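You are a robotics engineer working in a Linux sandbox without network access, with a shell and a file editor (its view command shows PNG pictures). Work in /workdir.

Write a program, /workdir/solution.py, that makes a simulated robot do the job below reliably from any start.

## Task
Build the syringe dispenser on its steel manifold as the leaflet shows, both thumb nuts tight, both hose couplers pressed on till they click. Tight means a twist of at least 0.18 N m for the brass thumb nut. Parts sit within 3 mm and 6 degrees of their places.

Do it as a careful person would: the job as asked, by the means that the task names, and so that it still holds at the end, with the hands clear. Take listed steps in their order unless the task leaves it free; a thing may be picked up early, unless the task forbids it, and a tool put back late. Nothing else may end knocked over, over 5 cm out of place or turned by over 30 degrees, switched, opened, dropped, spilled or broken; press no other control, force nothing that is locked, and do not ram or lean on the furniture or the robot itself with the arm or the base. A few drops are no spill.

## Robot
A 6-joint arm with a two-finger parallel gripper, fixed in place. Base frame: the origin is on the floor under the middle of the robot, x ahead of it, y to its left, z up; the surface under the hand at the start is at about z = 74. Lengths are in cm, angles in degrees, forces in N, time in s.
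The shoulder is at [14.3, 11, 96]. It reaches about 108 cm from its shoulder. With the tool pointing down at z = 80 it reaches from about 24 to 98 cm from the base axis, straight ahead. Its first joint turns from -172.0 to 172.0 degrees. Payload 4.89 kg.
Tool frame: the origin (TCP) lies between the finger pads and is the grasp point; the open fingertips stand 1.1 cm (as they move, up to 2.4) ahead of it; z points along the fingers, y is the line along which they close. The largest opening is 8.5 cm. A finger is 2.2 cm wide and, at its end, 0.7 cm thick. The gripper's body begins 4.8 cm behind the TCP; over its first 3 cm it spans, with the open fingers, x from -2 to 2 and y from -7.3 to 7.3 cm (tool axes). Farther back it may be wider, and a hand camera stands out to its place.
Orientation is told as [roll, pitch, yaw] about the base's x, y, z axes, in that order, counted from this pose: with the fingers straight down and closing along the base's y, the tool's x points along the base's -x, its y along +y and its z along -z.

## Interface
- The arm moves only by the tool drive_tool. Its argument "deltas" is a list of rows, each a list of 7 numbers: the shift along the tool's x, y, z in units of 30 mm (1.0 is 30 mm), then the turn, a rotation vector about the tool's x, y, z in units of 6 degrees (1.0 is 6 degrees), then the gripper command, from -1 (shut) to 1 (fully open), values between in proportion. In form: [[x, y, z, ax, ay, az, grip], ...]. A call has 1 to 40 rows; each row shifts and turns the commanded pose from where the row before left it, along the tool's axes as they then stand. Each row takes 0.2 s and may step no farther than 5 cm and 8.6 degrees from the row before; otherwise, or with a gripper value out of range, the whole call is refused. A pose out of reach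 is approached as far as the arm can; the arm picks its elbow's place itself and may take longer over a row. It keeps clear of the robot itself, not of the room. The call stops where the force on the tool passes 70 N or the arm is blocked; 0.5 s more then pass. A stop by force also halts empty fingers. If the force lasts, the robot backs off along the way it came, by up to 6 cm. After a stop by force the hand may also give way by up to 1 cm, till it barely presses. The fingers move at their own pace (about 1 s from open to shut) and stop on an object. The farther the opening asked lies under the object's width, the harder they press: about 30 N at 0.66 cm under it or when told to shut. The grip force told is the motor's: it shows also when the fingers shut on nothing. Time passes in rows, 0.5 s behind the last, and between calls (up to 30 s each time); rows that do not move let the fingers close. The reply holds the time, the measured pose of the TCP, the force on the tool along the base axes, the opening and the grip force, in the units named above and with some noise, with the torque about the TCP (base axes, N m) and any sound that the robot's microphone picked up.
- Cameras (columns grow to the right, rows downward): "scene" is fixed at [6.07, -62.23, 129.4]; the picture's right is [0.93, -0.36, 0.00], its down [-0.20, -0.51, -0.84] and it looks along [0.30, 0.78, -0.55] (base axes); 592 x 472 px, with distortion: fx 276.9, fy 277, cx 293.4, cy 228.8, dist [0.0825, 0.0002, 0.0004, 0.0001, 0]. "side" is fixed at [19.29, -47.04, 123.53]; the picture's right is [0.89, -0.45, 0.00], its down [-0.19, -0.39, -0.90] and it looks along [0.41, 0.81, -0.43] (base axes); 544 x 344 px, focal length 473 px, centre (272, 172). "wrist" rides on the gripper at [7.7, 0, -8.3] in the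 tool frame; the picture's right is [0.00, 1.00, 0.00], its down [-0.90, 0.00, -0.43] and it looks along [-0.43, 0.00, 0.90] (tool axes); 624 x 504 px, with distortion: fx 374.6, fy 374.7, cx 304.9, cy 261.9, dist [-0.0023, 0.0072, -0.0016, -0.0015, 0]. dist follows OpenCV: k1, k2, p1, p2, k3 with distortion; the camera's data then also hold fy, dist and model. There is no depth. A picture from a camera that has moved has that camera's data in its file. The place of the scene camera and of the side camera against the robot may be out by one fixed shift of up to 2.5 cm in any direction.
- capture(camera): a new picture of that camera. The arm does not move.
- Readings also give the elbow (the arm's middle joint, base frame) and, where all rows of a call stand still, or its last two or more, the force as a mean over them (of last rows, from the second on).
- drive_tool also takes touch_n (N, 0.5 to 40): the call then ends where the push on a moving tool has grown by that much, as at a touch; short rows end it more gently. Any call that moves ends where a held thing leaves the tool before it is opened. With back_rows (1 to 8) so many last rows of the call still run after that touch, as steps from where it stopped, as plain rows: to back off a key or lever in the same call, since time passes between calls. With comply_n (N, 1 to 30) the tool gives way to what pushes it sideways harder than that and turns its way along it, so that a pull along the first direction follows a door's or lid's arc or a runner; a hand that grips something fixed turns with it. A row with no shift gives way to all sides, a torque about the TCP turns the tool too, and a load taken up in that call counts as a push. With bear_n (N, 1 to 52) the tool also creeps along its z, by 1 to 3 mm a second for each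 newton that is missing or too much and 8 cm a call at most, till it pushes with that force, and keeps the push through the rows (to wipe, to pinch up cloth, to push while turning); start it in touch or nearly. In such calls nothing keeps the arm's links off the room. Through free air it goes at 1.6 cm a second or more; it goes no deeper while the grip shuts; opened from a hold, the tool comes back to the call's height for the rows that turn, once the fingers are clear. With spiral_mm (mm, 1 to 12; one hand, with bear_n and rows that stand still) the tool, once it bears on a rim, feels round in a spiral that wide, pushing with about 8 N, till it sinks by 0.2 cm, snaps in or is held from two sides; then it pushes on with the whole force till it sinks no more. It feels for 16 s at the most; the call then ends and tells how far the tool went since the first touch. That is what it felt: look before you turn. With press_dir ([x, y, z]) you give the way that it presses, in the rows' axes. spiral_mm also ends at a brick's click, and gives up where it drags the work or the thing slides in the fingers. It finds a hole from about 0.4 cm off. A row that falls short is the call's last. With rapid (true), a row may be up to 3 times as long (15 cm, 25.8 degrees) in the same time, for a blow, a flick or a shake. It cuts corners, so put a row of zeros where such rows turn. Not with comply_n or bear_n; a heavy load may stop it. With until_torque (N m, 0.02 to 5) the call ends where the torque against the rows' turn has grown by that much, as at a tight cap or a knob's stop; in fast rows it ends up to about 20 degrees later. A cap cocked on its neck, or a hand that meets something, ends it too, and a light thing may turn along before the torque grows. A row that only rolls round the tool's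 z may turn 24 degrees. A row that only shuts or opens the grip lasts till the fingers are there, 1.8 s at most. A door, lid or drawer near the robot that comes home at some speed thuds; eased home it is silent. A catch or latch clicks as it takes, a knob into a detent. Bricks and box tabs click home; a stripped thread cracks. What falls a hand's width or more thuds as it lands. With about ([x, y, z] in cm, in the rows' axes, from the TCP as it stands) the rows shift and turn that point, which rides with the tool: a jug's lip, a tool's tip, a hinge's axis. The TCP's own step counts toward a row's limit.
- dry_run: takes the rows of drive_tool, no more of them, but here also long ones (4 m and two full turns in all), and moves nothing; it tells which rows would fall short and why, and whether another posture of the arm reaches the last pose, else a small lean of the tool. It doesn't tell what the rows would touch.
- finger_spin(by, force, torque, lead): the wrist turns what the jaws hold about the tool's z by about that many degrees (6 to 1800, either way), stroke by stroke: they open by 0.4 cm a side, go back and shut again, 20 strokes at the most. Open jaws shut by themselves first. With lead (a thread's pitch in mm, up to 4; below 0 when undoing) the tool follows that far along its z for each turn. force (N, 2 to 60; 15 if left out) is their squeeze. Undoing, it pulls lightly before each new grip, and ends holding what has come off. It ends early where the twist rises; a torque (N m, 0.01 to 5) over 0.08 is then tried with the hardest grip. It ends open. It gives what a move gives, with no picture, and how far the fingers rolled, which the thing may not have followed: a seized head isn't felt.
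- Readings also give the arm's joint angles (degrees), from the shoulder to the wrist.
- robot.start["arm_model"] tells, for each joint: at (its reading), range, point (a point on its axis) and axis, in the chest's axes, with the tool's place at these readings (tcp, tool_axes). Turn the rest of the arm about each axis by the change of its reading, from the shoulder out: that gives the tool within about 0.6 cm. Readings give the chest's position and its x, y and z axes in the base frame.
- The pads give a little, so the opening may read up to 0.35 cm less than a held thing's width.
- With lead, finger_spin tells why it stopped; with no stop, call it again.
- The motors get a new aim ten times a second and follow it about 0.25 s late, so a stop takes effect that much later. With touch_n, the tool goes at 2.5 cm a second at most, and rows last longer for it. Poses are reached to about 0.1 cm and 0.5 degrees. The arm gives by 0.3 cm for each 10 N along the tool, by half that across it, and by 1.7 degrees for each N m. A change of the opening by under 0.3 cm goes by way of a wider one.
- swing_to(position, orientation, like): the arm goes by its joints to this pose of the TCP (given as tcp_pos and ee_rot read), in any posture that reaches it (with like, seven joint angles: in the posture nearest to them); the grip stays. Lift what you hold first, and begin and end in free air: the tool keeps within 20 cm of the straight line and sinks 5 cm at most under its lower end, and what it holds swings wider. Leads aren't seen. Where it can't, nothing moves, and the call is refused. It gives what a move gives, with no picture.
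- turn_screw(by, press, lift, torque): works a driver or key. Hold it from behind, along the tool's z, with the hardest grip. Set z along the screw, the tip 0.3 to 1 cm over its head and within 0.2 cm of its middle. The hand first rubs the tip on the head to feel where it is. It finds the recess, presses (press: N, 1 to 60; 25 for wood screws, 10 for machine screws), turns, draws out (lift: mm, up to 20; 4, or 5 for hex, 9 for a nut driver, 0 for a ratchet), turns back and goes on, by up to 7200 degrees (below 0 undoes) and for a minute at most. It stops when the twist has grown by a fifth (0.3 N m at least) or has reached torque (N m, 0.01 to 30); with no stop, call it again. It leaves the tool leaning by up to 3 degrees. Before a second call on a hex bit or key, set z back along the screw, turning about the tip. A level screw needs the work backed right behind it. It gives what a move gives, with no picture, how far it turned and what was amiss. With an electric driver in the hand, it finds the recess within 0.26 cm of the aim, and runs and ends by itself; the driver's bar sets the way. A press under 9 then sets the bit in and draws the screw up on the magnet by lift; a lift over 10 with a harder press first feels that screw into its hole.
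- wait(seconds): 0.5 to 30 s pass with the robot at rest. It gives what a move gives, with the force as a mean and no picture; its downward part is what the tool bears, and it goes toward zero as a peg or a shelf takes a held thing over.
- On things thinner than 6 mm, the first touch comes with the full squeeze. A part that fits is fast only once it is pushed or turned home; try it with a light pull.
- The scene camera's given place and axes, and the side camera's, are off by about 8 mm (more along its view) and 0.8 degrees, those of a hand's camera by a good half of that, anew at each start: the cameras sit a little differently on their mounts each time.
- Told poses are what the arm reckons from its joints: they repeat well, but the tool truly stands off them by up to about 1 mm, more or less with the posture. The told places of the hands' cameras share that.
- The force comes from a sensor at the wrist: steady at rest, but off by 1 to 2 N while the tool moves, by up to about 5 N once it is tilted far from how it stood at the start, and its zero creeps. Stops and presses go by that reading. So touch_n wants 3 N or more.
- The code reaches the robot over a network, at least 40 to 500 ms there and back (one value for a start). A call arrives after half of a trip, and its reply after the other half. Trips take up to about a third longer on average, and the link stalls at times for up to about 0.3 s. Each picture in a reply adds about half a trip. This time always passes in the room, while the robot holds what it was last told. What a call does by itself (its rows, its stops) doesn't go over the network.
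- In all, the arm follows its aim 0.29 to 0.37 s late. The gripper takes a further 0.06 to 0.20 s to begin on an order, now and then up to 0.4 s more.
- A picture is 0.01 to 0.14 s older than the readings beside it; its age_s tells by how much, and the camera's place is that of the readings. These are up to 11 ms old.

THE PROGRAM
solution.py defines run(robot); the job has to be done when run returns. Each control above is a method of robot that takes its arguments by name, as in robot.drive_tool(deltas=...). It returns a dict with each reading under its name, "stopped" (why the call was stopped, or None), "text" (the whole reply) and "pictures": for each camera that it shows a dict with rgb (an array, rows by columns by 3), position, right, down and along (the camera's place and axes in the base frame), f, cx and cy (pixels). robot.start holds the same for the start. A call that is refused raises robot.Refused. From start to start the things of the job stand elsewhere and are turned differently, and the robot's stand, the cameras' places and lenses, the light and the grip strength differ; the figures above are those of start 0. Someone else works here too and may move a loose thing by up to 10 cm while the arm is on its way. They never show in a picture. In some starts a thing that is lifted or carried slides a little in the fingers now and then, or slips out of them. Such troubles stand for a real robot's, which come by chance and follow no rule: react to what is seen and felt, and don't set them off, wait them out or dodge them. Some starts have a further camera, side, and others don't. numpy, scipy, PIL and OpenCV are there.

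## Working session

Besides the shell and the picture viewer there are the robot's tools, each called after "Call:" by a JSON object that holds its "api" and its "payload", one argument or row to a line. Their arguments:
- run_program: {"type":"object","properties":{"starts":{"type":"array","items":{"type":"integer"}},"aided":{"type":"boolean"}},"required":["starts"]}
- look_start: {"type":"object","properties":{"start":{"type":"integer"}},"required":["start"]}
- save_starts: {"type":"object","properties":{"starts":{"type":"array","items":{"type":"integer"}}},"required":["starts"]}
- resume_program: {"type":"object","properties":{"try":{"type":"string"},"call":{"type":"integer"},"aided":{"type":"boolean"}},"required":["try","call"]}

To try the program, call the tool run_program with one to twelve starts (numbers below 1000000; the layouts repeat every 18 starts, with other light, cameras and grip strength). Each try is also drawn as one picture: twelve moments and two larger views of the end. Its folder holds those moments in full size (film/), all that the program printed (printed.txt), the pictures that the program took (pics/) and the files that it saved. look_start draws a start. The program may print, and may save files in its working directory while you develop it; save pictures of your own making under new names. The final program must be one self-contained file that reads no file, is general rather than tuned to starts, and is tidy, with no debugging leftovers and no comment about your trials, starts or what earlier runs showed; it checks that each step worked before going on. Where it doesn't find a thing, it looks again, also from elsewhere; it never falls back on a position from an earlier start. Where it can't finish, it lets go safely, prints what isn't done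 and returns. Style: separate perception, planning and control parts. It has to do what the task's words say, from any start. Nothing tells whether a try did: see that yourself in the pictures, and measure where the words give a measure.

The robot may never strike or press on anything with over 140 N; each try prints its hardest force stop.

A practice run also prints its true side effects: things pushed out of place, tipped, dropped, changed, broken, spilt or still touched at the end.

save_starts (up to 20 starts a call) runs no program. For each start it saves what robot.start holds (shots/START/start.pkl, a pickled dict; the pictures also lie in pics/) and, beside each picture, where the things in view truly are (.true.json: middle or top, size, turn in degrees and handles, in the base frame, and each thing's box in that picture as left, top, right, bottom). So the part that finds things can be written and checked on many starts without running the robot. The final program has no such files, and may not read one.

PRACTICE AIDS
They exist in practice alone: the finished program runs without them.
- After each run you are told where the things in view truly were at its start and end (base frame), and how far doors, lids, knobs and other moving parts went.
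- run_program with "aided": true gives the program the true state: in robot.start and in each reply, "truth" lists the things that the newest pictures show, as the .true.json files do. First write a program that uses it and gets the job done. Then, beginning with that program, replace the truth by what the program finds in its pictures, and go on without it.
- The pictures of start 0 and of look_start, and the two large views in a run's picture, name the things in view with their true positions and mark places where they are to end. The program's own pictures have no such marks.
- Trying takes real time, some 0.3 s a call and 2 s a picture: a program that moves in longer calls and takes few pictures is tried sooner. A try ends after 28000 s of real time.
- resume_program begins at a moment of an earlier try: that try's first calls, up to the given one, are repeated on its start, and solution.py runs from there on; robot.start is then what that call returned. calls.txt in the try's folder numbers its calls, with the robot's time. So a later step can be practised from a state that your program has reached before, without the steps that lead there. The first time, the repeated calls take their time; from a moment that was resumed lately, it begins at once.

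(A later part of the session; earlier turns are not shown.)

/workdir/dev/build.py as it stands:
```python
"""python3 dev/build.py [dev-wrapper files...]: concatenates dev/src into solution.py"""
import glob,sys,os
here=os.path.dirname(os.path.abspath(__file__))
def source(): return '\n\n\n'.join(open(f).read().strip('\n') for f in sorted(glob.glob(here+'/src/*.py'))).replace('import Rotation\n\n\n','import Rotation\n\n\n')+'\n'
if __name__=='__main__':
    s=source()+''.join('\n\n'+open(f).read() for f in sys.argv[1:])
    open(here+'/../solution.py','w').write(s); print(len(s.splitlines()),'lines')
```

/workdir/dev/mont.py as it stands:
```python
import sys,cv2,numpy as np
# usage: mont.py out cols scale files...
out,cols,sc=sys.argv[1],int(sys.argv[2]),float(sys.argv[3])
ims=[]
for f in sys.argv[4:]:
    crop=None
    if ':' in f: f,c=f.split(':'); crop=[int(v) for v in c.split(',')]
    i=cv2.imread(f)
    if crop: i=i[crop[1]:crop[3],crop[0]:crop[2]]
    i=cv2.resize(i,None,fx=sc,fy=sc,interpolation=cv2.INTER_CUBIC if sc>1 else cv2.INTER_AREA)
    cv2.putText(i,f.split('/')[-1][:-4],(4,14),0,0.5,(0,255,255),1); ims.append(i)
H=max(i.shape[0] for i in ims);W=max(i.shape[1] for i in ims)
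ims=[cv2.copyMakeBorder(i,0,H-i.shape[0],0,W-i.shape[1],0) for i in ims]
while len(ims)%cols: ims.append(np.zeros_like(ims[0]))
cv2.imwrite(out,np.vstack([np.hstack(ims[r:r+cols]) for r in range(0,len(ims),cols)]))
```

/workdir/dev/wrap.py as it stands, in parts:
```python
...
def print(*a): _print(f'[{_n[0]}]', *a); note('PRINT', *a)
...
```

```bash
cd /workdir; sed -n 30,125p runs/010_start3/log.txt | cut -c1-330
```

```text
29 capture
30 6r [ -0.03 -25.9   -0.  ] g8.5  t48.9 p[57.51, 16.96, 108.0] e[0.0, -0.2, 0.0] F[0.5, 0.4, 0.4] M[-0.08, 0.09, 0.01] g8.51/0.0 
31 capture
32 6r [ -0.1  -24.99   0.11] g8.5  t51.3 p[57.65, -8.03, 107.93] e[0.0, -0.1, 0.0] F[0.9, 0.8, 0.0] M[-0.13, 0.13, -0.01] g8.51/0.1 
33 capture
   # survey {'plate': 1, 'bar': 1, 'sleeve': 2, 'barrel': 4, 'nut': 2, 'coupler': 1, 'ring': 4, 'plunger': 4} ['leaflet', 'manifold', 'peg board', 'rest', 'plunger rack'] []
   # PICK blue coupler [ 44.91 -14.75  73.89] [0. 0. 1.]
34 9r [12.76 -6.72 22.66] g8.5  t62.2 p[44.77, -14.79, 85.36] e[-0.2, 0.5, 0.1] F[0.3, -0.1, 0.1] M[0.0, 0.03, 0.0] g8.51/0.0 
35 capture
   # part at [ 44.98 -14.73  75.49] strangers False
36 1r [-0.21  0.06  0.1 ] g3.0  t64.4 p[44.97, -14.74, 85.28] e[0.1, -0.2, 0.1] F[0.2, 0.4, 0.4] M[-0.06, 0.02, 0.0] g3.04/0.1 
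37 16r [0.01 0.01 7.7 ] g3.0 {'touch_n': 5} t68.4 p[45.01, -14.75, 77.54] e[0.1, -0.1, -0.4] F[0.4, 0.4, 0.9] M[-0.06, 0.07, 0.01] g3.01/0.0 
38 2r [0.03 0.02 0.76] g3.0 {'touch_n': 5} t69.6 p[44.92, -14.71, 76.76] e[-0.4, 0.0, 0.1] F[0.5, 0.4, 0.7] M[-0.05, 0.07, 0.0] g3.01/0.1 
39 1r [0. 0. 0.] g0.0  t71.1 p[44.92, -14.71, 76.75] e[-0.4, 0.0, 0.1] F[0.7, 0.1, 0.7] M[-0.02, 0.1, 0.0] g1.57/28.7 mean force: [0.63, 0.28, 0.6]
40 3r [ 0.   -0.01 -1.8 ] g0.0  t72.5 p[44.96, -14.73, 78.59] e[-0.4, 0.0, 0.1] F[0.2, 0.1, -0.3] M[-0.03, 0.02, -0.01] g1.57/29.1 
   # MOUNT blue coupler (-3.6, -2.2, 2.6)
   # placing room 0.45
41 14r [-12.02  38.02 -12.81] g0.0  t77.1 p[55.81, 23.67, 91.34] e[0.1, 0.3, 3.9] F[-0.2, 0.3, 0.1] M[-0.06, -0.03, 0.0] g1.57/28.8 
42 capture
   # in hand was [-0.06  0.    2.86] 0.0
   # in hand now [-0.3   0.    3.14] -2.0 merit 1.56
   # manifold 0.76 [57.62 19.95 73.9 ] -95.86
43 6r [0.51 0.08 8.9 ] g0.0  t80.5 p[55.39, 23.77, 82.45] e[0.1, -2.4, 3.9] F[0.8, 0.3, 0.9] M[-0.04, 0.11, 0.0] g1.57/29.5 
44 capture
   # in hand was [-0.3   0.    3.14] -2.0
   # in hand now [-0.31 -0.    3.15] -2.1 merit 1.37
   # manifold 0.76 [57.63 19.92 73.94] -95.96
45 2r [ 0.03 -0.06  0.57] g0.0 {'touch_n': 5} t82.2 p[55.43, 23.77, 81.85] e[-0.2, -1.7, 3.9] F[0.3, 0.0, 0.5] M[0.01, 0.04, 0.0] g1.57/29.0 
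46 1r [ 0.06 -0.06  0.47] g0.0 {'touch_n': 5} t83.2 p[55.35, 23.65, 81.35] e[0.1, -2.3, 3.9] F[0.3, 0.2, 0.4] M[-0.04, 0.04, 0.01] g1.57/28.8 
47 1r [-0.03  0.06  0.33] g0.0 {'touch_n': 5} t84.2 p[55.41, 23.77, 81.06] e[-0.4, -2.2, 3.9] F[0.6, 0.3, 0.8] M[-0.04, 0.1, 0.02] g1.57/29.1 
48 7r [0.04 0.01 0.98] g0.0 {'touch_n': 4.0} t86.8 p[55.48, 23.78, 80.31] e[-0.4, -2.2, 3.9] F[0.8, 0.3, 1.1] M[-0.04, -0.01, 0.02] g1.57/29.3 stopped in row 7: the force on the tool changed by as much as was asked; the commanded pose now lies on the row's line, as far along as the tool got
49 8r [0.04 0.01 1.13] g0.0 {'touch_n': 4.0} t88.3 p[55.47, 23.76, 80.3] e[-0.3, -2.5, 3.9] F[1.4, 1.1, 1.3] M[-0.09, 0.0, 0.0] g1.57/28.5 stopped in row 4: the force on the tool changed by as much as was asked; the commanded pose now lies on the row's line, as far along as the tool got
50 8r [0. 0. 0.] g0.0 {'bear_n': 20} t90.7 p[55.58, 23.76, 79.27] e[0.0, -2.6, 3.7] F[2.2, 0.2, 17.8] M[-0.03, 0.02, -0.11] g1.57/29.0 mean force: [2.94, 0.5, 11.37] | heard: snap
51 8r [0. 0. 0.] g0.0 {'bear_n': 30} t93.1 p[55.56, 23.77, 79.07] e[0.0, -2.5, 3.7] F[-0.7, -0.4, 30.8] M[-0.07, 0.18, -0.07] g1.57/29.3 mean force: [0.12, -0.33, 27.62]
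52 8r [0. 0. 0.] g0.0 {'bear_n': 40} t95.6 p[55.57, 23.77, 79.06] e[0.0, -2.4, 3.7] F[-2.0, -0.6, 38.6] M[-0.08, 0.32, -0.07] g1.57/29.0 mean force: [-2.28, -0.71, 38.75]
53 4r [-0.04  0.   -1.07] g0.0  t97.2 p[55.57, 23.79, 79.07] e[-0.2, -2.4, 4.1] F[3.3, 0.5, 13.9] M[0.08, 0.11, -0.09] g1.57/29.0 heard: pop
54 2r [-0.01 -0.   -0.33] g0.0  t98.5 p[55.52, 23.78, 79.07] e[-0.3, -2.4, 4.1] F[3.6, 0.8, 6.7] M[0.03, 0.04, -0.04] g1.57/28.2 
55 1r [-0.   -0.   -0.11] g0.0  t99.5 p[55.52, 23.75, 79.06] e[-0.1, -2.2, 4.1] F[3.9, 1.1, 1.1] M[0.03, 0.01, 0.01] g1.57/29.3 
56 1r [0. 0. 0.] g2.3  t100.9 p[55.39, 23.72, 79.03] e[-0.1, -2.2, 4.1] F[0.1, 0.5, 3.2] M[-0.07, 0.07, 0.02] g2.29/0.0 mean force: [1.28, 0.97, 2.34]
57 8r [ -0.45  -0.02 -11.8 ] g2.3  t103.3 p[55.38, 23.75, 90.76] e[0.0, -2.2, 4.1] F[0.0, 0.1, -0.4] M[-0.03, -0.02, 0.0] g2.29/0.0 
58 1r [0. 0. 0.] g5.5  t105.0 p[55.39, 23.75, 90.77] e[0.0, -2.2, 4.1] F[0.3, 0.2, 0.1] M[-0.04, 0.03, -0.01] g5.47/0.1 mean force: [0.08, 0.14, -0.27]
59 capture
   # confirm blue coupler 0.81 1.54 [-0.03 -0.05 -0.15]
   # PICK red coupler [75.82 22.32 73.89] [0. 0. 1.]
60 8r [-20.31  -2.31   5.98] g8.5  t108.0 p[75.84, 22.35, 85.13] e[-0.2, 0.1, 0.1] F[0.2, -0.1, 0.6] M[0.01, 0.03, 0.01] g8.51/0.0 
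61 capture
   # part at [75.83 22.34 75.49] strangers False
62 1r [ 0.01 -0.01 -0.13] g3.0  t110.1 p[75.87, 22.36, 85.25] e[-0.2, 0.0, 0.1] F[0.1, 0.2, 0.1] M[-0.04, 0.0, 0.02] g3.01/0.1 
63 16r [ 0.04 -0.    7.67] g3.0 {'touch_n': 5} t114.1 p[75.84, 22.31, 77.61] e[0.1, 0.0, -0.3] F[0.3, 0.1, 0.3] M[-0.04, 0.03, 0.02] g3.01/0.0 
64 2r [0.01 0.03 0.83] g3.0 {'touch_n': 5} t115.4 p[75.82, 22.41, 76.72] e[0.1, 0.0, 0.3] F[0.7, -0.1, 0.7] M[0.01, 0.09, 0.02] g3.01/0.0 
65 1r [0. 0. 0.] g0.0  t117.0 p[75.81, 22.39, 76.74] e[0.1, 0.0, 0.3] F[0.3, -0.1, 0.5] M[0.02, 0.02, 0.0] g1.6/28.7 mean force: [0.43, -0.11, 0.6]
66 3r [ 0.   0.  -1.8] g0.0  t118.5 p[75.82, 22.41, 78.59] e[0.1, 0.0, 0.3] F[0.3, 0.0, -0.2] M[-0.01, 0.04, -0.01] g1.6/29.0 
   # MOUNT red coupler (3.6, -2.2, 2.6)
   # placing room 0.44
67 10r [ 20.53  -6.56 -12.7 ] g0.0  t121.4 p[55.01, 16.65, 91.27] e[0.1, -0.1, -5.9] F[0.5, 0.1, -0.2] M[0.0, 0.07, -0.01] g1.6/28.5 
68 capture
   # in hand was [-0.02 -0.    2.85] -0.0
   # in hand now [-0.06  0.    2.87] 0.4 merit 1.61
   # manifold 0.76 [57.6  19.98 73.93] -95.78
69 7r [-0.02 -0.04  9.08] g0.0  t124.1 p[54.96, 16.61, 82.17] e[0.0, 0.3, -5.9] F[0.1, -0.2, -0.1] M[0.02, 0.01, 0.02] g1.6/28.7 
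70 capture
   # in hand was [-0.06  0.    2.87] 0.4
   # in hand now [-0.08  0.01  2.88] 0.6 merit 1.61
   # manifold 0.75 [57.64 19.96 73.89] -95.81
71 2r [-0.07 -0.    0.59] g0.0 {'touch_n': 5} t125.8 p[55.09, 16.57, 81.57] e[-0.4, 0.8, -5.9] F[0.5, -0.1, 0.3] M[0.02, 0.08, 0.01] g1.6/28.3 
72 1r [0.06 0.02 0.49] g0.0 {'touch_n': 5} t126.8 p[54.97, 16.59, 81.08] e[0.1, 0.7, -5.9] F[0.2, 0.1, -0.1] M[-0.02, 0.02, 0.03] g1.6/28.6 
73 1r [-0.06  0.01  0.35] g0.0 {'touch_n': 5} t127.9 p[55.02, 16.56, 80.71] e[0.0, 0.4, -5.9] F[0.0, -0.2, 0.1] M[0.02, -0.02, 0.02] g1.6/28.6 
74 7r [-0.01  0.    0.93] g0.0 {'touch_n': 4.0} t130.1 p[55.07, 16.61, 79.8] e[0.0, 0.3, -5.9] F[0.6, -0.2, -0.3] M[0.01, 0.08, 0.02] g1.6/28.6 
75 7r [-0.    0.    0.92] g0.0 {'touch_n': 4.0} t132.0 p[55.07, 16.62, 79.38] e[0.0, 0.3, -5.9] F[1.0, 0.2, -2.1] M[-0.04, 0.04, 0.01] g1.6/29.0 heard: snap | stopped in row 6: the force on the tool changed by as much as was asked; the commanded pose now lies on the row's line, as far along as the tool got
76 8r [0. 0. 0.] g0.0 {'bear_n': 20} t134.5 p[55.11, 16.6, 79.05] e[-0.1, 0.1, -5.8] F[-1.9, -0.8, 18.6] M[-0.1, 0.11, 0.04] g1.6/28.7 mean force: [-2.13, -0.52, 16.0]
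77 8r [0. 0. 0.] g0.0 {'bear_n': 30} t136.9 p[55.11, 16.6, 79.0] e[0.0, 0.0, -5.8] F[-5.2, -1.5, 29.5] M[-0.03, 0.12, 0.03] g1.6/28.8 mean force: [-4.71, -1.31, 28.58]
78 8r [0. 0. 0.] g0.0 {'bear_n': 40} t139.4 p[55.12, 16.6, 79.03] e[0.0, 0.0, -5.8] F[-7.3, -1.4, 39.9] M[-0.07, 0.25, 0.01] g1.6/28.6 mean force: [-7.23, -1.5, 38.88]
79 4r [ 0.    0.   -1.14] g0.0  t141.0 p[55.12, 16.6, 79.04] e[0.0, 0.1, -5.8] F[-0.8, -0.9, 12.1] M[-0.1, -0.07, -0.01] g1.6/28.6 
80 2r [ 0.    0.   -0.31] g0.0  t142.3 p[55.13, 16.6, 79.04] e[0.0, 0.3, -5.8] F[1.5, -0.9, 4.3] M[-0.06, -0.03, 0.02] g1.6/28.7 heard: pop
81 1r [ 0.    0.   -0.07] g0.0  t143.4 p[55.09, 16.62, 79.05] e[0.0, 0.4, -5.8] F[1.4, -0.4, 2.8] M[-0.08, -0.07, 0.0] g1.6/28.4 
82 1r [0. 0. 0.] g2.3  t145.3 p[55.07, 16.63, 79.02] e[0.0, 0.4, -5.8] F[-0.8, 0.8, 2.6] M[-0.01, 0.01, 0.0] g2.32/0.4 mean force: [0.0, 0.53, 2.62]
83 8r [  0.08   0.   -11.79] g2.3  t147.7 p[55.02, 16.64, 90.7] e[0.1, 0.3, -5.8] F[0.0, 0.1, -0.4] M[-0.02, 0.0, -0.02] g2.32/0.0 
84 1r [0. 0. 0.] g5.5  t149.4 p[55.02, 16.64, 90.71] e[0.1, 0.3, -5.8] F[0.0, 0.2, -0.6] M[-0.02, 0.0, -0.02] g5.53/0.1 mean force: [0.02, 0.17, -0.51]
85 capture
   # confirm red coupler 0.74 1.59 [-0.01 -0.05 -0.18]
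   # PICK seal ring [43.89 41.92 73.89] [0. 0. 1.]
86 10r [14.37 23.58  5.55] g8.5  t153.1 p[44.0, 41.88, 85.19] e[-0.3, 0.3, -10.0] F[0.4, 0.0, 0.1] M[-0.01, 0.06, 0.02] g8.51/0.0 
87 capture
   # part at [43.9  41.89 74.39] strangers False
88 1r [ 0.1  -0.01 -0.04] g3.3  t155.2 p[43.86, 41.93, 85.17] e[0.1, -0.3, -10.0] F[0.4, 0.2, -0.4] M[-0.03, 0.05, -0.01] g3.37/0.0 
89 16r [-0.02 -0.04  7.8 ] g3.3 {'touch_n': 5} t159.2 p[43.87, 41.95, 77.37] e[0.2, 0.3, -10.0] F[0.6, 0.3, 0.0] M[-0.04, 0.08, 0.0] g3.37/0.0 
90 2r [-0.04 -0.05  0.8 ] g3.3 {'touch_n': 5} t160.5 p[43.85, 41.84, 76.61] e[-0.4, -0.2, -10.0] F[0.5, 0.4, -0.1] M[-0.05, 0.07, 0.01] g3.37/0.1 
91 1r [0. 0. 0.] g0.0  t162.1 p[43.85, 41.83, 76.6] e[-0.4, -0.2, -10.0] F[0.5, 0.4, 0.0] M[-0.05, 0.07, 0.01] g1.8/28.8 mean force: [0.37, 0.35, 0.07]
92 3r [-0.01 -0.01 -1.8 ] g0.0  t163.6 p[43.84, 41.84, 78.37] e[-0.4, -0.2, -10.0] F[0.4, 0.3, -0.5] M[-0.05, 0.06, -0.02] g1.8/28.5 
   # MOUNT seal ring (-5.4, 1.0, 2.6)
   # placing room 0.31
93 12r [-10.74 -19.08 -12.64] g0.0  t166.9 p[59.23, 25.09, 91.03] e[0.1, -0.4, 44.0] F[0.4, 0.8, -0.3] M[-0.13, 0.04, -0.01] g1.8/28.9 
94 capture
   # in hand was [-0.03  0.    2.7 ] -0.2
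   # in hand now [-0.34 -0.    2.88] 4.0 merit 1.56
   # manifold 0.67 [57.57 19.95 73.87] -95.93
```

```bash
cd /workdir; grep -n "heard" runs/010_start3/log.txt | sed -E 's/ p\[.*(heard: [a-z ,]*).*/ \1/' ; cat runs/010_start3/printed.txt | head -30; head -3 runs/010_start3/calls.txt | cut -c1-400; grep -E "confirm|in hand now|# manifold" runs/010_start3/log.txt | cut -c1-100
```

```text
62:50 8r [0. 0. 0.] g0.0 {'bear_n': 20} t90.7 heard: snap
65:53 4r [-0.04  0.   -1.07] g0.0  t97.2 heard: pop
98:75 7r [-0.    0.    0.92] g0.0 {'touch_n': 4.0} t132.0 heard: snap 
103:80 2r [ 0.    0.   -0.31] g0.0  t142.3 heard: pop
[353] Trying again: the plunger is not where it was.
[393] Trying again: the plunger stopped 3.3 cm short of its seat.
on.py", line 1566, in run
    Job(robot).run()
    ~~~~~~~~~~~~~~^^
  File "solution.py", line 1562, in run
    self.fit(seat)
    ~~~~~~~~^^^^^^
  File "solution.py", line 1610, in g
    r = f(*a, **k)
  File "solution.py", line 1555, in fit
    self.recover()
    ~~~~~~~~~~~~^^
  File "solution.py", line 1544, in recover
    self.put_down()
    ~~~~~~~~~~~~~^^
  File "solution.py", line 1610, in g
    r = f(*a, **k)
  File "solution.py", line 1429, in put_down
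    raise Mishap(f"there is no place to put the {held.kind.name} down")
<run_path>.Mishap: there is no place to put the plunger down

1 2.2 s drive_tool
2 4.2 s drive_tool
3 4.4 s capture
   # in hand now [-0.3   0.    3.14] -2.0 merit 1.56
   # manifold 0.76 [57.62 19.95 73.9 ] -95.86
   # in hand now [-0.31 -0.    3.15] -2.1 merit 1.37
   # manifold 0.76 [57.63 19.92 73.94] -95.96
   # confirm blue coupler 0.81 1.54 [-0.03 -0.05 -0.15]
   # in hand now [-0.06  0.    2.87] 0.4 merit 1.61
   # manifold 0.76 [57.6  19.98 73.93] -95.78
   # in hand now [-0.08  0.01  2.88] 0.6 merit 1.61
   # manifold 0.75 [57.64 19.96 73.89] -95.81
   # confirm red coupler 0.74 1.59 [-0.01 -0.05 -0.18]
   # in hand now [-0.34 -0.    2.88] 4.0 merit 1.56
   # manifold 0.67 [57.57 19.95 73.87] -95.93
   # in hand now [-0.34 -0.01  2.88] 4.0 merit 1.56
   # manifold 0.66 [57.6  19.96 73.85] -95.81
   # confirm seal ring 0.85 1.64 [-0.01 -0.04 -0.09]
   # in hand now [-0.21 -0.    2.83] 4.2 merit 1.57
   # manifold 0.76 [57.59 19.97 73.87] -95.9
   # in hand now [-0.22 -0.    2.83] 4.2 merit 1.57
   # manifold 0.75 [57.61 19.96 73.87] -95.9
   # confirm seal ring 0.86 1.6 [ 0.02 -0.   -0.06]
   # in hand now [-0.31 -0.01  2.86] 4.8 merit 1.59
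   # manifold 0.77 [57.57 20.02 73.86] -95.85
   # in hand now [-0.3  -0.01  2.86] 4.8 merit 1.55
   # manifold 0.65 [57.64 20.   73.89] -95.93
   # confirm seal ring 0.85 1.71 [-0.   -0.06 -0.15]
   # in hand now [-0.05 -0.01  2.61] 0.5 merit 1.56
   # manifold 0.79 [57.6  20.01 73.86] -96.04
   # in hand now [-0.2  -0.01  2.75] 3.8 merit 1.56
   # manifold 0.79 [57.65 20.04 73.86] -95.99
   # confirm seal ring 0.81 1.57 [ 0.03 -0.05 -0.15]
   # in hand now [-0.02  0.01  5.67] 0.2 merit 1.36
   # manifold 0.82 [57.58 19.96 73.85] -95.96
   # in hand now [-0.02  0.01  5.68] 0.1 merit 1.4
   # manifold 0.79 [57.61 19.98 73.85] -95.91
   # confirm barrel 0.86 1.62 [ 0.    0.01 -0.05]
   # in hand now [-0.1   0.01  5.63] 0.2 merit 1.31
   # manifold 0.81 [57.57 19.97 73.83] -95.98
   # in hand now [-0.1   0.02  5.63] -0.1 merit 1.25
   # manifold 0.74 [57.58 19.97 73.86] -96.14
   # confirm barrel 0.86 1.55 [ 0.02  0.02 -0.06]
   # in hand now [-0.03  0.02  5.61] 0.1 merit 1.43
   # manifold 0.8 [57.58 20.   73.83] -95.83
   # in hand now [-0.04  0.01  5.62] 0.1 merit 1.43
   # manifold 0.75 [57.61 20.   73.85] -95.93
   # confirm barrel 0.88 1.6 [-0.02 -0.01 -0.02]
   # in hand now [-0.07  0.01  5.63] 0.2 merit 1.28
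   # manifold 0.86 [57.6  20.   73.84] -95.98
   # in hand now [-0.08  0.01  5.65] 0.2 merit 1.43
   # manifold 0.84 [57.61 20.03 73.85] -95.97
   # confirm barrel 0.9 1.53 [ 0.07  0.03 -0.08]
   # in hand now [-0.01 -0.    6.23] -0.1 merit 0.85
   # manifold 0.88 [57.56 19.94 73.86] -96.06
   # confirm spacer sleeve 0.76 1.27 [ 0.  -0.   0.1]
   # in hand now [ 0.02 -0.    6.21] -0.3 merit 0.72
   # manifold 0.85 [57.6  20.02 73.86] -95.91
   # confirm spacer sleeve 0.84 1.26 [ 0.05  0.02 -0.02]
   # in hand now [ 0.02 -0.    1.89] -0.0 merit 1.88
   # manifold 0.89 [57.63 19.97 73.87] -95.8
   # confirm clamp plate 0.85 1.86 [0.08 0.01 0.08]
   # in hand now [-0.13  0.    2.77] 0.2 merit 1.81
   # manifold 0.6 [57.6  19.98 73.88] -95.59
   # confirm thumb nut 0.76 1.84 [ 0.   -0.05  0.17]
   # in hand now [-0.07 -0.01  2.82] 0.1 merit 1.72
   # manifold 0.8 [57.58 19.97 73.89] -95.97
   # confirm thumb nut 0.71 1.86 [-0.   -0.02  0.1 ]
   # in hand now [-0.3  -0.01  6.82] 0.3 merit 1.46
   # manifold 0.88 [57.59 19.97 73.89] -95.65
   # in hand now [-0.31 -0.01  6.83] 0.4 merit 0.87
   # manifold 0.86 [57.59 19.94 73.88] -95.66
```

View /workdir/runs/010_start3/film.png

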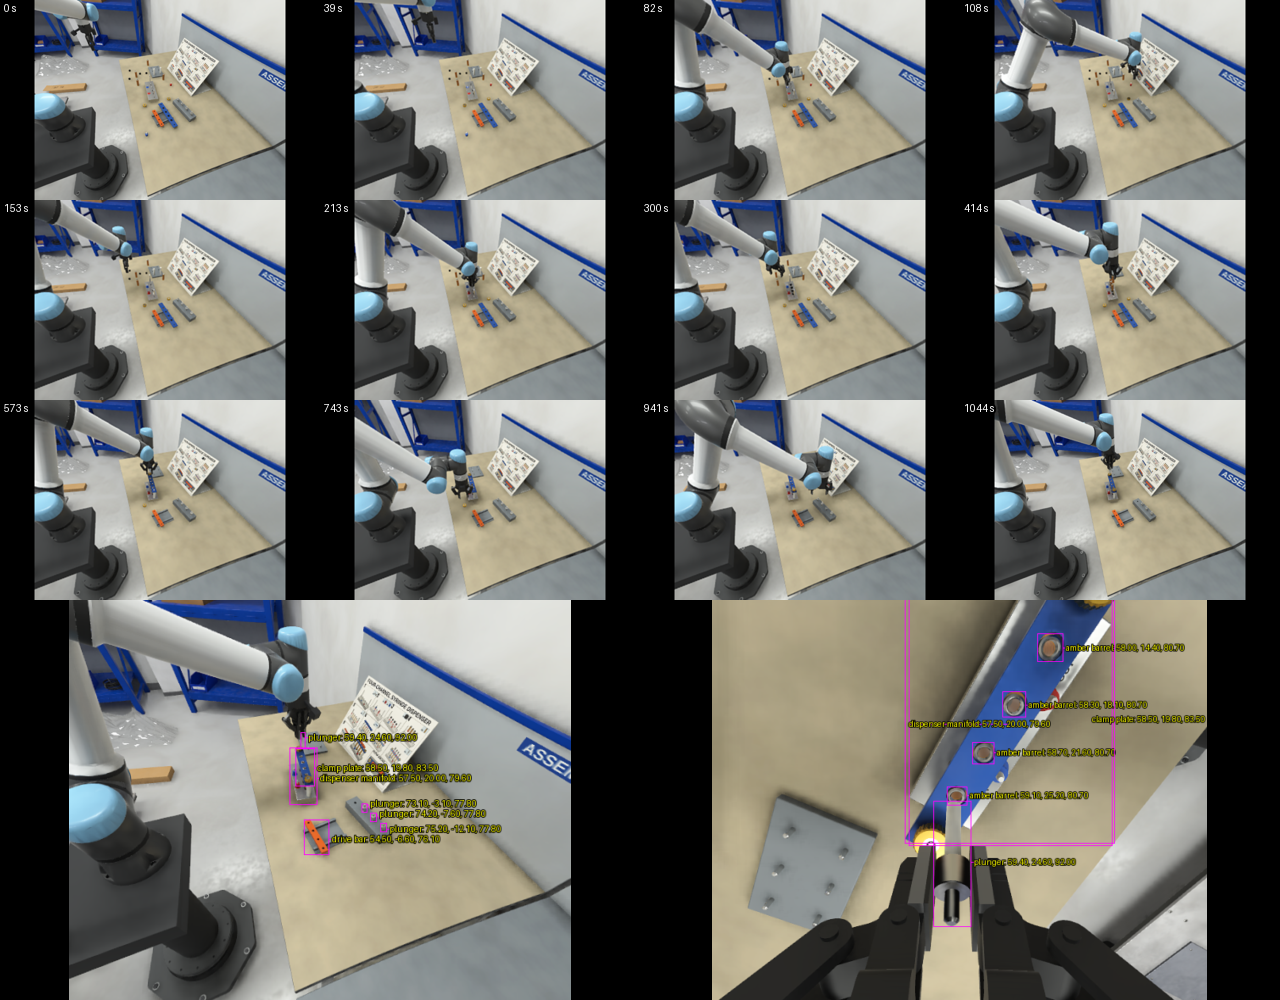

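```bash
cd /workdir; awk '/MOUNT thumb nut/{f=1} f' runs/010_start3/log.txt | sed -E 's/; the commanded pose now lies on the row.s line, as far along as the tool got//; s/the force on the tool changed by as much as was asked/TOUCH/' | grep -v "^[0-9]* capture" | cut -c1-420 | head -34
```

```text
   # MOUNT thumb nut (-9.0, 1.0, 9.8)
   # placing room 0.52
316 11r [-19.44  11.41 -12.81] g0.0  t548.3 p[59.33, 28.69, 91.24] e[-0.1, 0.1, 84.1] F[0.8, 0.0, -0.1] M[0.02, 0.11, -0.01] g2.59/28.5 
   # in hand was [-0.06  0.    2.79] 0.3
   # in hand now [-0.13  0.    2.77] 0.2 merit 1.81
   # manifold 0.6 [57.6  19.98 73.88] -95.59
318 5r [-0.05 -0.13  2.19] g0.0 {'touch_n': 5} t550.6 p[59.53, 28.73, 89.05] e[-0.2, 0.0, 84.1] F[0.7, 0.3, 0.2] M[-0.03, 0.13, 0.01] g2.59/28.3 
319 2r [0.01 0.06 0.5 ] g0.0 {'touch_n': 5} t551.9 p[59.53, 28.65, 88.55] e[-0.1, 0.5, 84.1] F[0.9, 0.0, 0.2] M[0.0, 0.15, 0.01] g2.59/28.6 
320 1r [-0.07  0.07  0.35] g0.0 {'touch_n': 5} t552.9 p[59.49, 28.79, 88.19] e[0.2, 0.1, 84.1] F[0.4, 0.1, 0.1] M[-0.01, 0.09, 0.01] g2.59/29.3 
321 9r [-0.  -0.   1.2] g0.0 {'touch_n': 4.0} t555.6 p[59.43, 28.85, 87.12] e[0.2, 0.1, 84.1] F[1.2, 0.5, -0.2] M[0.1, 0.14, 0.02] g2.59/28.9 stopped in row 9: TOUCH
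322 5r [0. 0. 0.] g0.0 {'bear_n': 6, 'spiral_mm': 2} t573.0 p[59.45, 28.98, 87.01] e[0.0, 0.7, 79.4] F[-2.1, -2.8, 7.6] M[-0.07, 0.13, -0.12] g2.56/28.3 mean force: [0.95, -0.13, 5.25] | the tool went since the first touch: [0.02, 0.12, -0.1]
323 1r [ 0.    0.   -0.17] g0.0  t574.1 p[59.45, 28.98, 87.01] e[0.0, 0.7, 79.4] F[-0.1, -0.1, 3.6] M[0.01, 0.1, -0.24] g2.56/29.3 
324 finger_spin {'by': 1800, 'force': 20, 'torque': 0.3, 'lead': 0.8} t641.3 p[59.5, 28.87, 86.72] e[-0.6, -0.3, -139.6] F[1.0, 0.5, 0.4] M[-0.07, 0.15, 0.01] g3.92/0.0 mean force: [1.03, 0.3, 0.32] | fingers rolled: 1120.0 | strokes: 7
325 finger_spin {'by': 1800, 'force': 20, 'torque': 0.3, 'lead': 0.8} t705.3 p[59.44, 28.86, 86.51] e[-0.2, 0.2, -139.5] F[1.2, 0.1, 0.1] M[-0.01, 0.18, 0.01] g3.8/0.1 mean force: [1.31, 0.05, 0.2] | fingers rolled: 900.0 | strokes: 6
326 finger_spin {'by': 1800, 'force': 20, 'torque': 0.3, 'lead': 0.8} t733.2 p[59.44, 28.88, 86.47] e[0.0, 0.5, -101.9] F[0.7, -0.1, 0.3] M[0.01, 0.11, 0.0] g3.8/0.0 mean force: [0.7, 0.13, 0.46] | fingers rolled: 148.0 | strokes: 3 | stopped: the twist at the wrist rose to the torque asked for
327 1r [0. 0. 0.] g3.3  t734.5 p[59.44, 28.88, 86.47] e[0.0, 0.5, -101.9] F[0.6, 0.0, 0.3] M[0.01, 0.09, 0.0] g3.31/0.0 mean force: [0.65, 0.0, 0.33]
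328 3r [ 0.04  0.   -4.26] g3.3  t735.9 p[59.43, 28.89, 90.71] e[0.0, 0.5, -101.9] F[0.8, 0.1, 0.0] M[-0.02, 0.13, -0.02] g3.31/0.1 
329 1r [0. 0. 0.] g5.5  t737.4 p[59.44, 28.89, 90.72] e[0.0, 0.5, -101.6] F[1.4, 0.3, 0.2] M[-0.05, 0.22, 0.0] g5.53/0.0 mean force: [1.29, 0.17, 0.12]
   # confirm thumb nut 0.76 1.84 [ 0.   -0.05  0.17]
   # PICK thumb nut [49.14  7.2  73.89] [0. 0. 1.]
331 9r [-23.26  -6.     5.45] g8.5  t740.7 p[49.08, 7.19, 85.17] e[0.2, 0.1, -99.9] F[1.0, 0.1, 1.1] M[-0.02, 0.13, 0.02] g8.51/0.1 
   # part at [49.13  7.17 74.59] strangers False
333 1r [-0.01  0.06  0.02] g4.0  t742.8 p[49.17, 7.18, 85.13] e[-0.1, 0.1, -99.9] F[1.0, -0.1, 0.6] M[0.03, 0.17, 0.01] g4.03/0.1 
334 16r [-0.02 -0.03  7.59] g4.0 {'touch_n': 5} t746.9 p[49.08, 7.19, 77.62] e[-0.2, -0.4, -100.4] F[1.1, -0.2, 0.5] M[0.04, 0.16, 0.0] g4.03/0.1 
335 2r [-0.01  0.06  0.88] g4.0 {'touch_n': 5} t748.1 p[49.15, 7.17, 76.74] e[0.3, 0.1, -99.9] F[1.1, -0.3, 0.9] M[0.04, 0.17, 0.01] g4.03/0.0 
336 1r [0. 0. 0.] g0.0  t749.6 p[49.14, 7.17, 76.74] e[0.3, 0.1, -99.9] F[1.1, 0.0, 1.2] M[0.0, 0.2, 0.01] g2.59/28.7 mean force: [1.15, -0.17, 1.18]
337 3r [ 0.    0.01 -1.8 ] g0.0  t751.0 p[49.18, 7.18, 78.54] e[0.3, 0.1, -99.9] F[0.7, 0.3, -0.4] M[-0.03, 0.12, -0.02] g2.59/28.6 
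   # MOUNT thumb nut (9.0, 1.0, 9.8)
   # placing room 0.57
338 8r [  4.98   7.96 -12.67] g0.0  t753.5 p[57.73, 10.93, 91.16] e[-0.2, 0.3, -95.4] F[1.4, -0.5, 0.5] M[0.06, 0.19, -0.01] g2.59/28.6 
   # in hand was [-0.01  0.    2.85] 0.1
   # in hand now [-0.07 -0.01  2.82] 0.1 merit 1.72
   # manifold 0.8 [57.58 19.97 73.89] -95.97
340 5r [ 0.03 -0.07  2.05] g0.0 {'touch_n': 5} t755.9 p[57.67, 10.93, 89.22] e[0.3, 0.2, -95.4] F[1.4, -0.4, 0.0] M[0.07, 0.22, 0.01] g2.59/29.0 
```

```bash
cd /workdir; awk '/MOUNT plunger/{f=1} f' runs/010_start3/log.txt | sed -E 's/; the commanded pose now lies on the row.s line, as far along as the tool got//; s/the force on the tool changed by as much as was asked/TOUCH/' | cut -c1-420 | head -24;  grep -n -B3 -A6 "PICK plunger" runs/010_start3/log.txt | cut -c1-200
```

```text
   # MOUNT plunger (-5.4, 1.0, 5.9)
   # placing room 0.29
382 12r [-26.98   3.29 -10.85] g0.0  t996.6 p[59.12, 25.28, 95.08] e[0.3, 0.0, 114.4] F[1.6, -0.3, 0.2] M[0.04, 0.24, -0.01] g1.6/29.2 
383 capture
   # in hand was [-0.   -0.    6.61] 0.1
   # in hand now [-0.3  -0.01  6.82] 0.3 merit 1.46
   # manifold 0.88 [57.59 19.97 73.89] -95.65
384 2r [0.29 0.01 2.67] g0.0  t998.2 p[59.21, 25.01, 92.42] e[0.0, 0.3, 114.4] F[1.7, 0.6, 0.7] M[-0.07, 0.27, 0.0] g1.6/28.3 
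385 capture
   # in hand was [-0.3  -0.01  6.82] 0.3
   # in hand now [-0.31 -0.01  6.83] 0.4 merit 0.87
   # manifold 0.86 [57.59 19.94 73.88] -95.66
386 2r [ 0.02 -0.    0.62] g0.0 {'touch_n': 5} t999.9 p[59.24, 24.98, 91.86] e[-0.1, 0.3, 114.4] F[1.8, 0.3, 0.1] M[-0.03, 0.28, 0.01] g1.6/29.5 
387 2r [-0.02  0.01  0.56] g0.0 {'touch_n': 5} t1001.1 p[59.25, 24.98, 91.3] e[0.0, 0.3, 114.4] F[1.5, 0.6, 0.5] M[-0.08, 0.22, -0.01] g1.6/29.0 
388 1r [-0.02  0.02  0.35] g0.0 {'touch_n': 5} t1002.2 p[59.15, 25.02, 90.9] e[0.0, 0.3, 114.4] F[1.6, 0.1, -0.1] M[-0.01, 0.25, 0.01] g1.6/28.3 
389 7r [-0.   0.   0.9] g0.0 {'touch_n': 4.0} t1004.2 p[59.17, 25.01, 90.4] e[0.0, 0.3, 114.4] F[1.1, 0.5, 0.9] M[-0.07, 0.17, 0.0] g1.6/29.1 stopped in row 7: TOUCH
390 5r [0. 0. 0.] g0.0 {'bear_n': 10, 'spiral_mm': 3} t1021.7 p[59.35, 24.9, 90.14] e[-0.6, 0.2, 113.7] F[1.8, 2.5, 7.8] M[0.06, 0.23, -0.01] g1.57/29.1 mean force: [1.46, 0.57, 7.97] | the tool went since the first touch: [0.12, -0.08, -0.24]
391 7r [-0.01  0.03  2.74] g0.0 {'touch_n': 6.0} t1022.9 p[59.34, 24.88, 90.12] e[-0.5, 0.4, 114.1] F[1.5, 0.4, 1.8] M[0.01, 0.25, -0.02] g1.57/28.8 stopped in row 3: TOUCH
392 27r [-0.03  0.04  4.02] g0.0 {'touch_n': 4.0} t1024.3 p[59.33, 24.83, 90.14] e[-0.5, 0.4, 114.1] F[2.2, 0.6, 1.1] M[0.0, 0.29, 0.0] g1.57/28.7 stopped in row 4: TOUCH
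393 5r [0. 0. 0.] g0.0 {'bear_n': 12, 'spiral_mm': 2} t1041.8 p[59.33, 24.89, 89.88] e[-0.4, 0.8, 113.6] F[0.7, 0.5, 9.2] M[-0.08, 0.33, -0.01] g1.57/28.4 mean force: [1.25, 0.88, 7.8] | the tool went since the first touch: [0.01, 0.08, -0.23]
   # PRINT Trying again: the plunger stopped 3.3 cm short of its seat.
394 6r [ 0.07 -0.04 -5.35] g0.0  t1043.8 p[59.34, 24.93, 94.86] e[-0.4, 0.8, 114.1] F[2.3, 0.2, -0.8] M[-0.03, 0.35, -0.03] g1.57/28.8 
   # PUT DOWN
   # Traceback (most recent call last):
501-350 1r [0. 0. 0.] g5.5  t937.4 p[57.59, 10.87, 90.81] e[0.1, 0.5, -108.9] F[1.4, 0.4, 0.0] M[-0.05, 0.22, -0.02] g5.53/0.1 mean force: [1.42, 0.41, 0.11]
502-351 capture
503-   # confirm thumb nut 0.71 1.86 [-0.   -0.02  0.1 ]
504:   # PICK plunger [72.08  1.33 74.39] [0. 0. 1.]
505-352 7r [-4.22 16.83  4.85] g8.5  t940.5 p[72.16, 1.34, 85.9] e[0.1, 0.1, -109.7] F[1.2, 0.0, 0.6] M[0.0, 0.19, 0.0] g8.51/0.1 
506-353 capture
507-   # PRINT Trying again: the plunger is not where it was.
508-354 4r [ 0.01  0.01 -3.58] g8.5  t942.6 p[72.13, 1.35, 89.5] e[0.2, 0.1, -109.7] F[1.4, 0.5, -0.3] M[-0.07, 0.21, -0.02] g8.51/0.1 
509-355 14r [  8.29 -27.47 -18.45] g8.5  t946.2 p[39.6, -6.97, 108.0] e[0.1, 0.1, 0.1] F[1.8, 0.8, 0.5] M[-0.1, 0.29, -0.01] g8.51/0.1 
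510-356 capture
--
527-373 28r [ 0.01 -0.03  0.01] g8.5  t975.1 p[72.18, 1.43, 104.03] e[-0.1, 0.1, 110.2] F[1.4, 0.4, 0.5] M[-0.04, 0.21, -0.01] g8.51/0.0 
528-374 capture
529-   # survey {'plate': 0, 'bar': 1, 'sleeve': 0, 'barrel': 0, 'nut': 0, 'coupler': 0, 'ring': 0, 'plunger': 4} ['leaflet', 'manifold', 'peg board', 'rest', 'plunger rack'] []
530:   # PICK plunger [72.11  1.34 74.39] [0. 0. 1.]
531-375 7r [ 0.04  0.11 18.07] g8.5  t983.3 p[72.09, 1.35, 85.97] e[-0.1, 0.1, 110.1] F[1.9, 0.4, 1.1] M[-0.04, 0.27, 0.0] g8.51/0.1 
532-376 capture
533-   # part at [72.17  1.4  77.74] strangers False
534-377 1r [-0.02 -0.09  0.01] g3.0  t985.5 p[72.23, 1.42, 85.91] e[0.0, 0.1, 109.6] F[1.6, 0.3, 0.8] M[-0.04, 0.26, 0.0] g3.04/0.0 
535-378 9r [-0.01  0.06  4.08] g3.0 {'touch_n': 5} t988.1 p[72.15, 1.35, 81.87] e[-0.3, -0.3, 110.1] F[1.9, 0.1, 0.5] M[-0.02, 0.27, 0.0] g3.04/0.1 
536-379 2r [-0.04 -0.04  0.84] g3.0 {'touch_n': 5} t989.4 p[72.16, 1.42, 81.0] e[0.1, 0.1, 110.1] F[1.3, 0.0, 0.7] M[0.02, 0.21, 0.01] g3.04/0.0 
```

```bash
cd /workdir; cp solution.py dev/solution_v1.py; cat > solution.py <<'EOF'
def run(robot):
    def go(dz, **k):
        r = robot.drive_tool(deltas=[[0,0,dz/3,0,0,0,-1]]+[[0]*6+[-1]]*2, **k)
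        h = [l for l in r['text'].split('\n') if 'heard' in l]
        out.append(f"{r['tcp_pos'][2]}:{r['mean force'][2] if 'mean force' in r else r['force'][2]}{h or ''}")
        return r, h
    out = []
    go(0.6)
    for i in range(30):
        r, h = go(0.05)
        if h: print(list(r.keys()), r.get('heard'))
        if r['force'][2] > 12: break
    print(' '.join(out)); out = []
    for i in range(24):
        r, h = go(-0.05)
        if h or r['force'][2] < -16: break
    for i in range(2): go(-0.05)
    print(' '.join(out)); out = []
    for i in range(24):
        r, h = go(0.05)
        if h or r['force'][2] > 12: break
    print(' '.join(out))
    robot.drive_tool(deltas=[[0]*6+[-0.3]]); robot.drive_tool(deltas=[[0,0,-1,0,0,0,-0.3]]*3)
    robot.capture(camera='wrist')
EOF
head -c 900 start0/pics/000_wrist.true.json 2>/dev/null || ls shots/0 shots/0/pics
```

```text
shots/0:
pics
start.pkl

shots/0/pics:
000_scene.json
000_scene.png
000_scene.true.json
000_side.json
000_side.png
000_side.true.json
000_wrist.json
000_wrist.png
000_wrist.true.json
```

Call:
{"api": "resume_program", "payload": {
  "try": "010_start3",
  "call": 73
}}

```text
start 3: the program ran to its end; ended at 206 s after 55 calls; force stops 0; side effects: none; picture: runs/011_start3/film.png
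truly, at the start (base frame, cm): dispenser manifold middle [57.6, 20.0, 79.6], turned -96.0 degrees; seal ring middle [46.2, 54.5, 74.5], turned 47.0 degrees; amber barrel middle [50.4, 43.1, 77.2], turned -44.0 degrees; plunger middle [72.1, 1.4, 77.8], turned -77.0 degrees; seal ring middle [43.9, 41.9, 74.5], turned -118.0 degrees; amber barrel middle [49.4, 31.5, 77.2], turned -54.0 degrees; plunger middle [73.1, -3.1, 77.8], turned -77.0 degrees; seal ring middle [60.4, 45.6, 74.5], turned -122.0 degrees; amber barrel middle [65.5, 58.8, 77.2], turned -46.0 degrees; plunger middle [74.2, -7.6, 77.8], turned -77.0 degrees; seal ring middle [54.5, 46.6, 74.5], turned 114.0 degrees; amber barrel middle [72.4, 31.9, 77.2], turned 13.0 degrees; plunger middle [75.2, -12.1, 77.8], turned -77.0 degrees; clamp plate middle [61.5, -5.6, 75.9], turned -82.0 degrees; drive bar middle [54.5, -6.6, 76.1], turned -82.0 degrees; spacer sleeve middle [66.2, 39.7, 78.5], turned -92.0 degrees
truly, at the end (base frame, cm): dispenser manifold middle [57.5, 20.0, 79.6], turned -96.0 degrees; seal ring middle [46.2, 54.5, 74.5], turned 47.0 degrees; amber barrel middle [50.4, 43.1, 77.2], turned -44.0 degrees; plunger middle [72.1, 1.4, 77.8], turned -77.0 degrees; seal ring middle [43.9, 41.9, 74.5], turned -118.0 degrees; amber barrel middle [49.4, 31.5, 77.2], turned -54.0 degrees; plunger middle [73.1, -3.1, 77.8], turned -77.0 degrees; seal ring middle [60.4, 45.6, 74.5], turned -122.0 degrees; amber barrel middle [65.5, 58.8, 77.2], turned -46.0 degrees; plunger middle [74.2, -7.6, 77.8], turned -77.0 degrees; seal ring middle [54.5, 46.6, 74.5], turned 114.0 degrees; amber barrel middle [72.4, 31.9, 77.2], turned 13.0 degrees; plunger middle [75.2, -12.1, 77.8], turned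 -77.0 degrees; clamp plate middle [61.5, -5.6, 75.9], turned -82.0 degrees; drive bar middle [54.5, -6.6, 76.1], turned -82.0 degrees; spacer sleeve middle [66.2, 39.7, 78.5], turned -92.0 degrees
['stopped', 'text', 'clock', 'tcp_pos', 'ee_rot', 'force', 'mean force', 'moment', 'finger_gap', 'grasp_force', 'joint angles', 'elbow', "joints allow a turn about the tool's z of", 'chest position', 'chest axes', 'heard', 'pictures'] snap
80.15:0.11 80.15:-0.09 80.04:0.24 80.04:0.21 79.94:0.29 79.95:0.24 79.84:0.26 79.85:0.14 79.74:0.02 79.75:-0.09 79.64:0.15 79.64:0.24 79.54:0.06 79.54:0.07 79.48:0.87 79.46:2.16 79.46:2.74 79.36:3.3['heard: snap'] 79.36:3.19 79.36:3.2 79.36:5.68 79.36:8.03 79.36:8.34 79.36:10.64 79.36:10.87 79.36:12.89
79.36:10.9 79.36:10.86 79.36:8.35 79.36:8.32 79.36:5.84 79.36:5.83 79.36:3.28 79.36:3.18 79.36:0.33 79.36:0.06 79.36:-2.69 79.36:-3.13 79.36:-5.91 79.36:-6.41 79.66:-1.71['heard: pop'] 79.65:-0.03 79.76:-0.38
79.65:-0.42 79.65:-0.37 79.65:-0.36 79.55:-0.35 79.55:-0.42 79.48:0.51 79.46:2.19 79.46:2.46 79.35:3.14['heard: snap']
```

```bash
cd /workdir; head -c 700 shots/0/pics/000_wrist.true.json; echo; cat dev/lib.py; python3 dev/mont.py /tmp/m.png 3 0.9 runs/010_start3/v042.jpg:330,330,900,900 runs/010_start3/v094.jpg:330,330,900,900 runs/010_start3/v383.jpg:330,330,900,900 runs/010_start3/v385.jpg:330,330,900,900 runs/010_start3/v353.jpg:330,330,900,900 runs/010_start3/v317.jpg:330,330,900,900
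```

```text
{"time_s": 0.0, "things": [{"name": "dispenser manifold", "centre": [70.1, 20.9, 79.6], "size": [21.0, 7.2, 11.2], "yaw": 179.0, "tilt": 0, "foot_top_z": [74.0, 85.2], "box": [510, 267, 630, 447]}, {"name": "seal ring", "centre": [63.3, 75.0, 74.5], "size": [1.9, 1.8, 1.0], "yaw": 61.0, "tilt": 0, "foot_top_z": [74.0, 75.0]}, {"name": "amber barrel", "centre": [74.7, 65.2, 77.2], "size": [1.8, 1.7, 6.3], "yaw": 121.0, "tilt": 0, "foot_top_z": [74.0, 80.3]}, {"name": "plunger", "centre": [75.2, 8.9, 77.8], "size": [1.6, 1.6, 6.7], "yaw": -96.0, "tilt": 0, "foot_top_z": [74.5, 81.2]}, {"name": "seal ring", "centre": [47.4, 51.4, 74.5], "size": [1.9, 1.8, 1.0], "yaw": 65.0, "tilt": 0, "foot_top
import build,pickle,glob,time,sys,os
for _f in sorted(glob.glob(build.here+'/src/*.py')): exec(compile(open(_f).read(),_f,'exec'))
np.set_printoptions(precision=2,suppress=True,linewidth=170)
cv2.setNumThreads(1)
RUNS=sorted(glob.glob('/workdir/runs/00[89]_*'))
def tool_of(l): return Pose(l['tcp_pos'],Rotation.from_euler('xyz',l['ee_rot'],degrees=True).as_matrix()@FINGERS_DOWN)
def load(run,names):
    cam=None;V={}
    for n in names:
        d=pickle.load(open(f'{run}/{n}.pkl','rb')); c=d['pictures']['wrist']
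        cam=cam or Camera(c,tool_of(d['last'])); V[n]=View(c,cam,d['last']['finger_gap'])
    cam.table_tint=table_tint(list(V.values())[:4])
    return cam,V
def truth(run): return pickle.load(open(run+'/truth.pkl','rb'))
def yaw_of(t): return np.degrees(np.arctan2(t.pose.R[1,0],t.pose.R[0,0]))
def draw(view,things,others=(),crop=None,size=(400,323),pad=10):
    uv=np.vstack([Outline(view,t,others).pixels for t in things]+[np.zeros((0,2))])
    im=view.rgb[...,::-1].astype('u1'); lo=np.zeros(2,int)
    if crop and len(uv):
        lo=(uv.min(0)-pad).clip(0).astype(int); hi=(uv.max(0)+pad).astype(int); im=im[lo[1]:hi[1],lo[0]:hi[0]]
    k=min(size[0]/im.shape[1],size[1]/im.shape[0]); im=cv2.resize(im,None,fx=k,fy=k,interpolation=cv2.INTER_CUBIC)
    for q in (uv-lo+.5)*k-.5: cv2.circle(im,(int(round(q[0])),int(round(q[1]))),1 if k>1.2 else 0,(0,255,0),-1)
    im=im[:size[1],:size[0]]
    return cv2.copyMakeBorder(im,0,size[1]-im.shape[0],0,size[0]-im.shape[1],0)
def sheet(f,tiles,c):
    tiles=list(tiles)
    while len(tiles)%c: tiles.append(0*tiles[0])
    cv2.imwrite(f,np.vstack([np.hstack(tiles[i:i+c]) for i in range(0,len(tiles),c)]))
def load_cal(run,names):
    cam,V=load(run,names); c=pickle.load(open('/workdir/dev/cal.pkl','rb'))[run]; cam.pose=Pose(c[0],c[1]); return cam,V,Thing(MANIFOLD,Pose(c[2],c[3]))
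def true_things(run):
    K={'seal ring':RING,'amber barrel':BARREL,'plunger':PLUNGER,'clamp plate':PLATE,'drive bar':BAR,'spacer sleeve':SLEEVE,'brass thumb nut':NUT}
    out=[]
    for t in truth(run):
        k=K.get(t['name'])
        if k and not t['tilt']: out.append(Thing(k,Pose([*t['centre'][:2],t['foot_top_z'][0]-.08],turn(Z*t['yaw']))))
    return out
KINDS={k.name:k for k in [MANIFOLD,RACK,BOARD,REST,LEAFLET,*Scene.LOOSE]}
def saved_scene(tag): return [Thing(KINDS[n],Pose(p,R)) for n,p,R in pickle.load(open(f'/tmp/scene_{tag}.pkl','rb')) if n!='table']
def run_of(tag): return [r for r in RUNS if r.endswith(f'start{tag}')][0]
ALL='o0 o1 o2 o3 c0 c1 c2 c3 s0 s1 s2 s3 s4 s5 s6 s7'.split()
```

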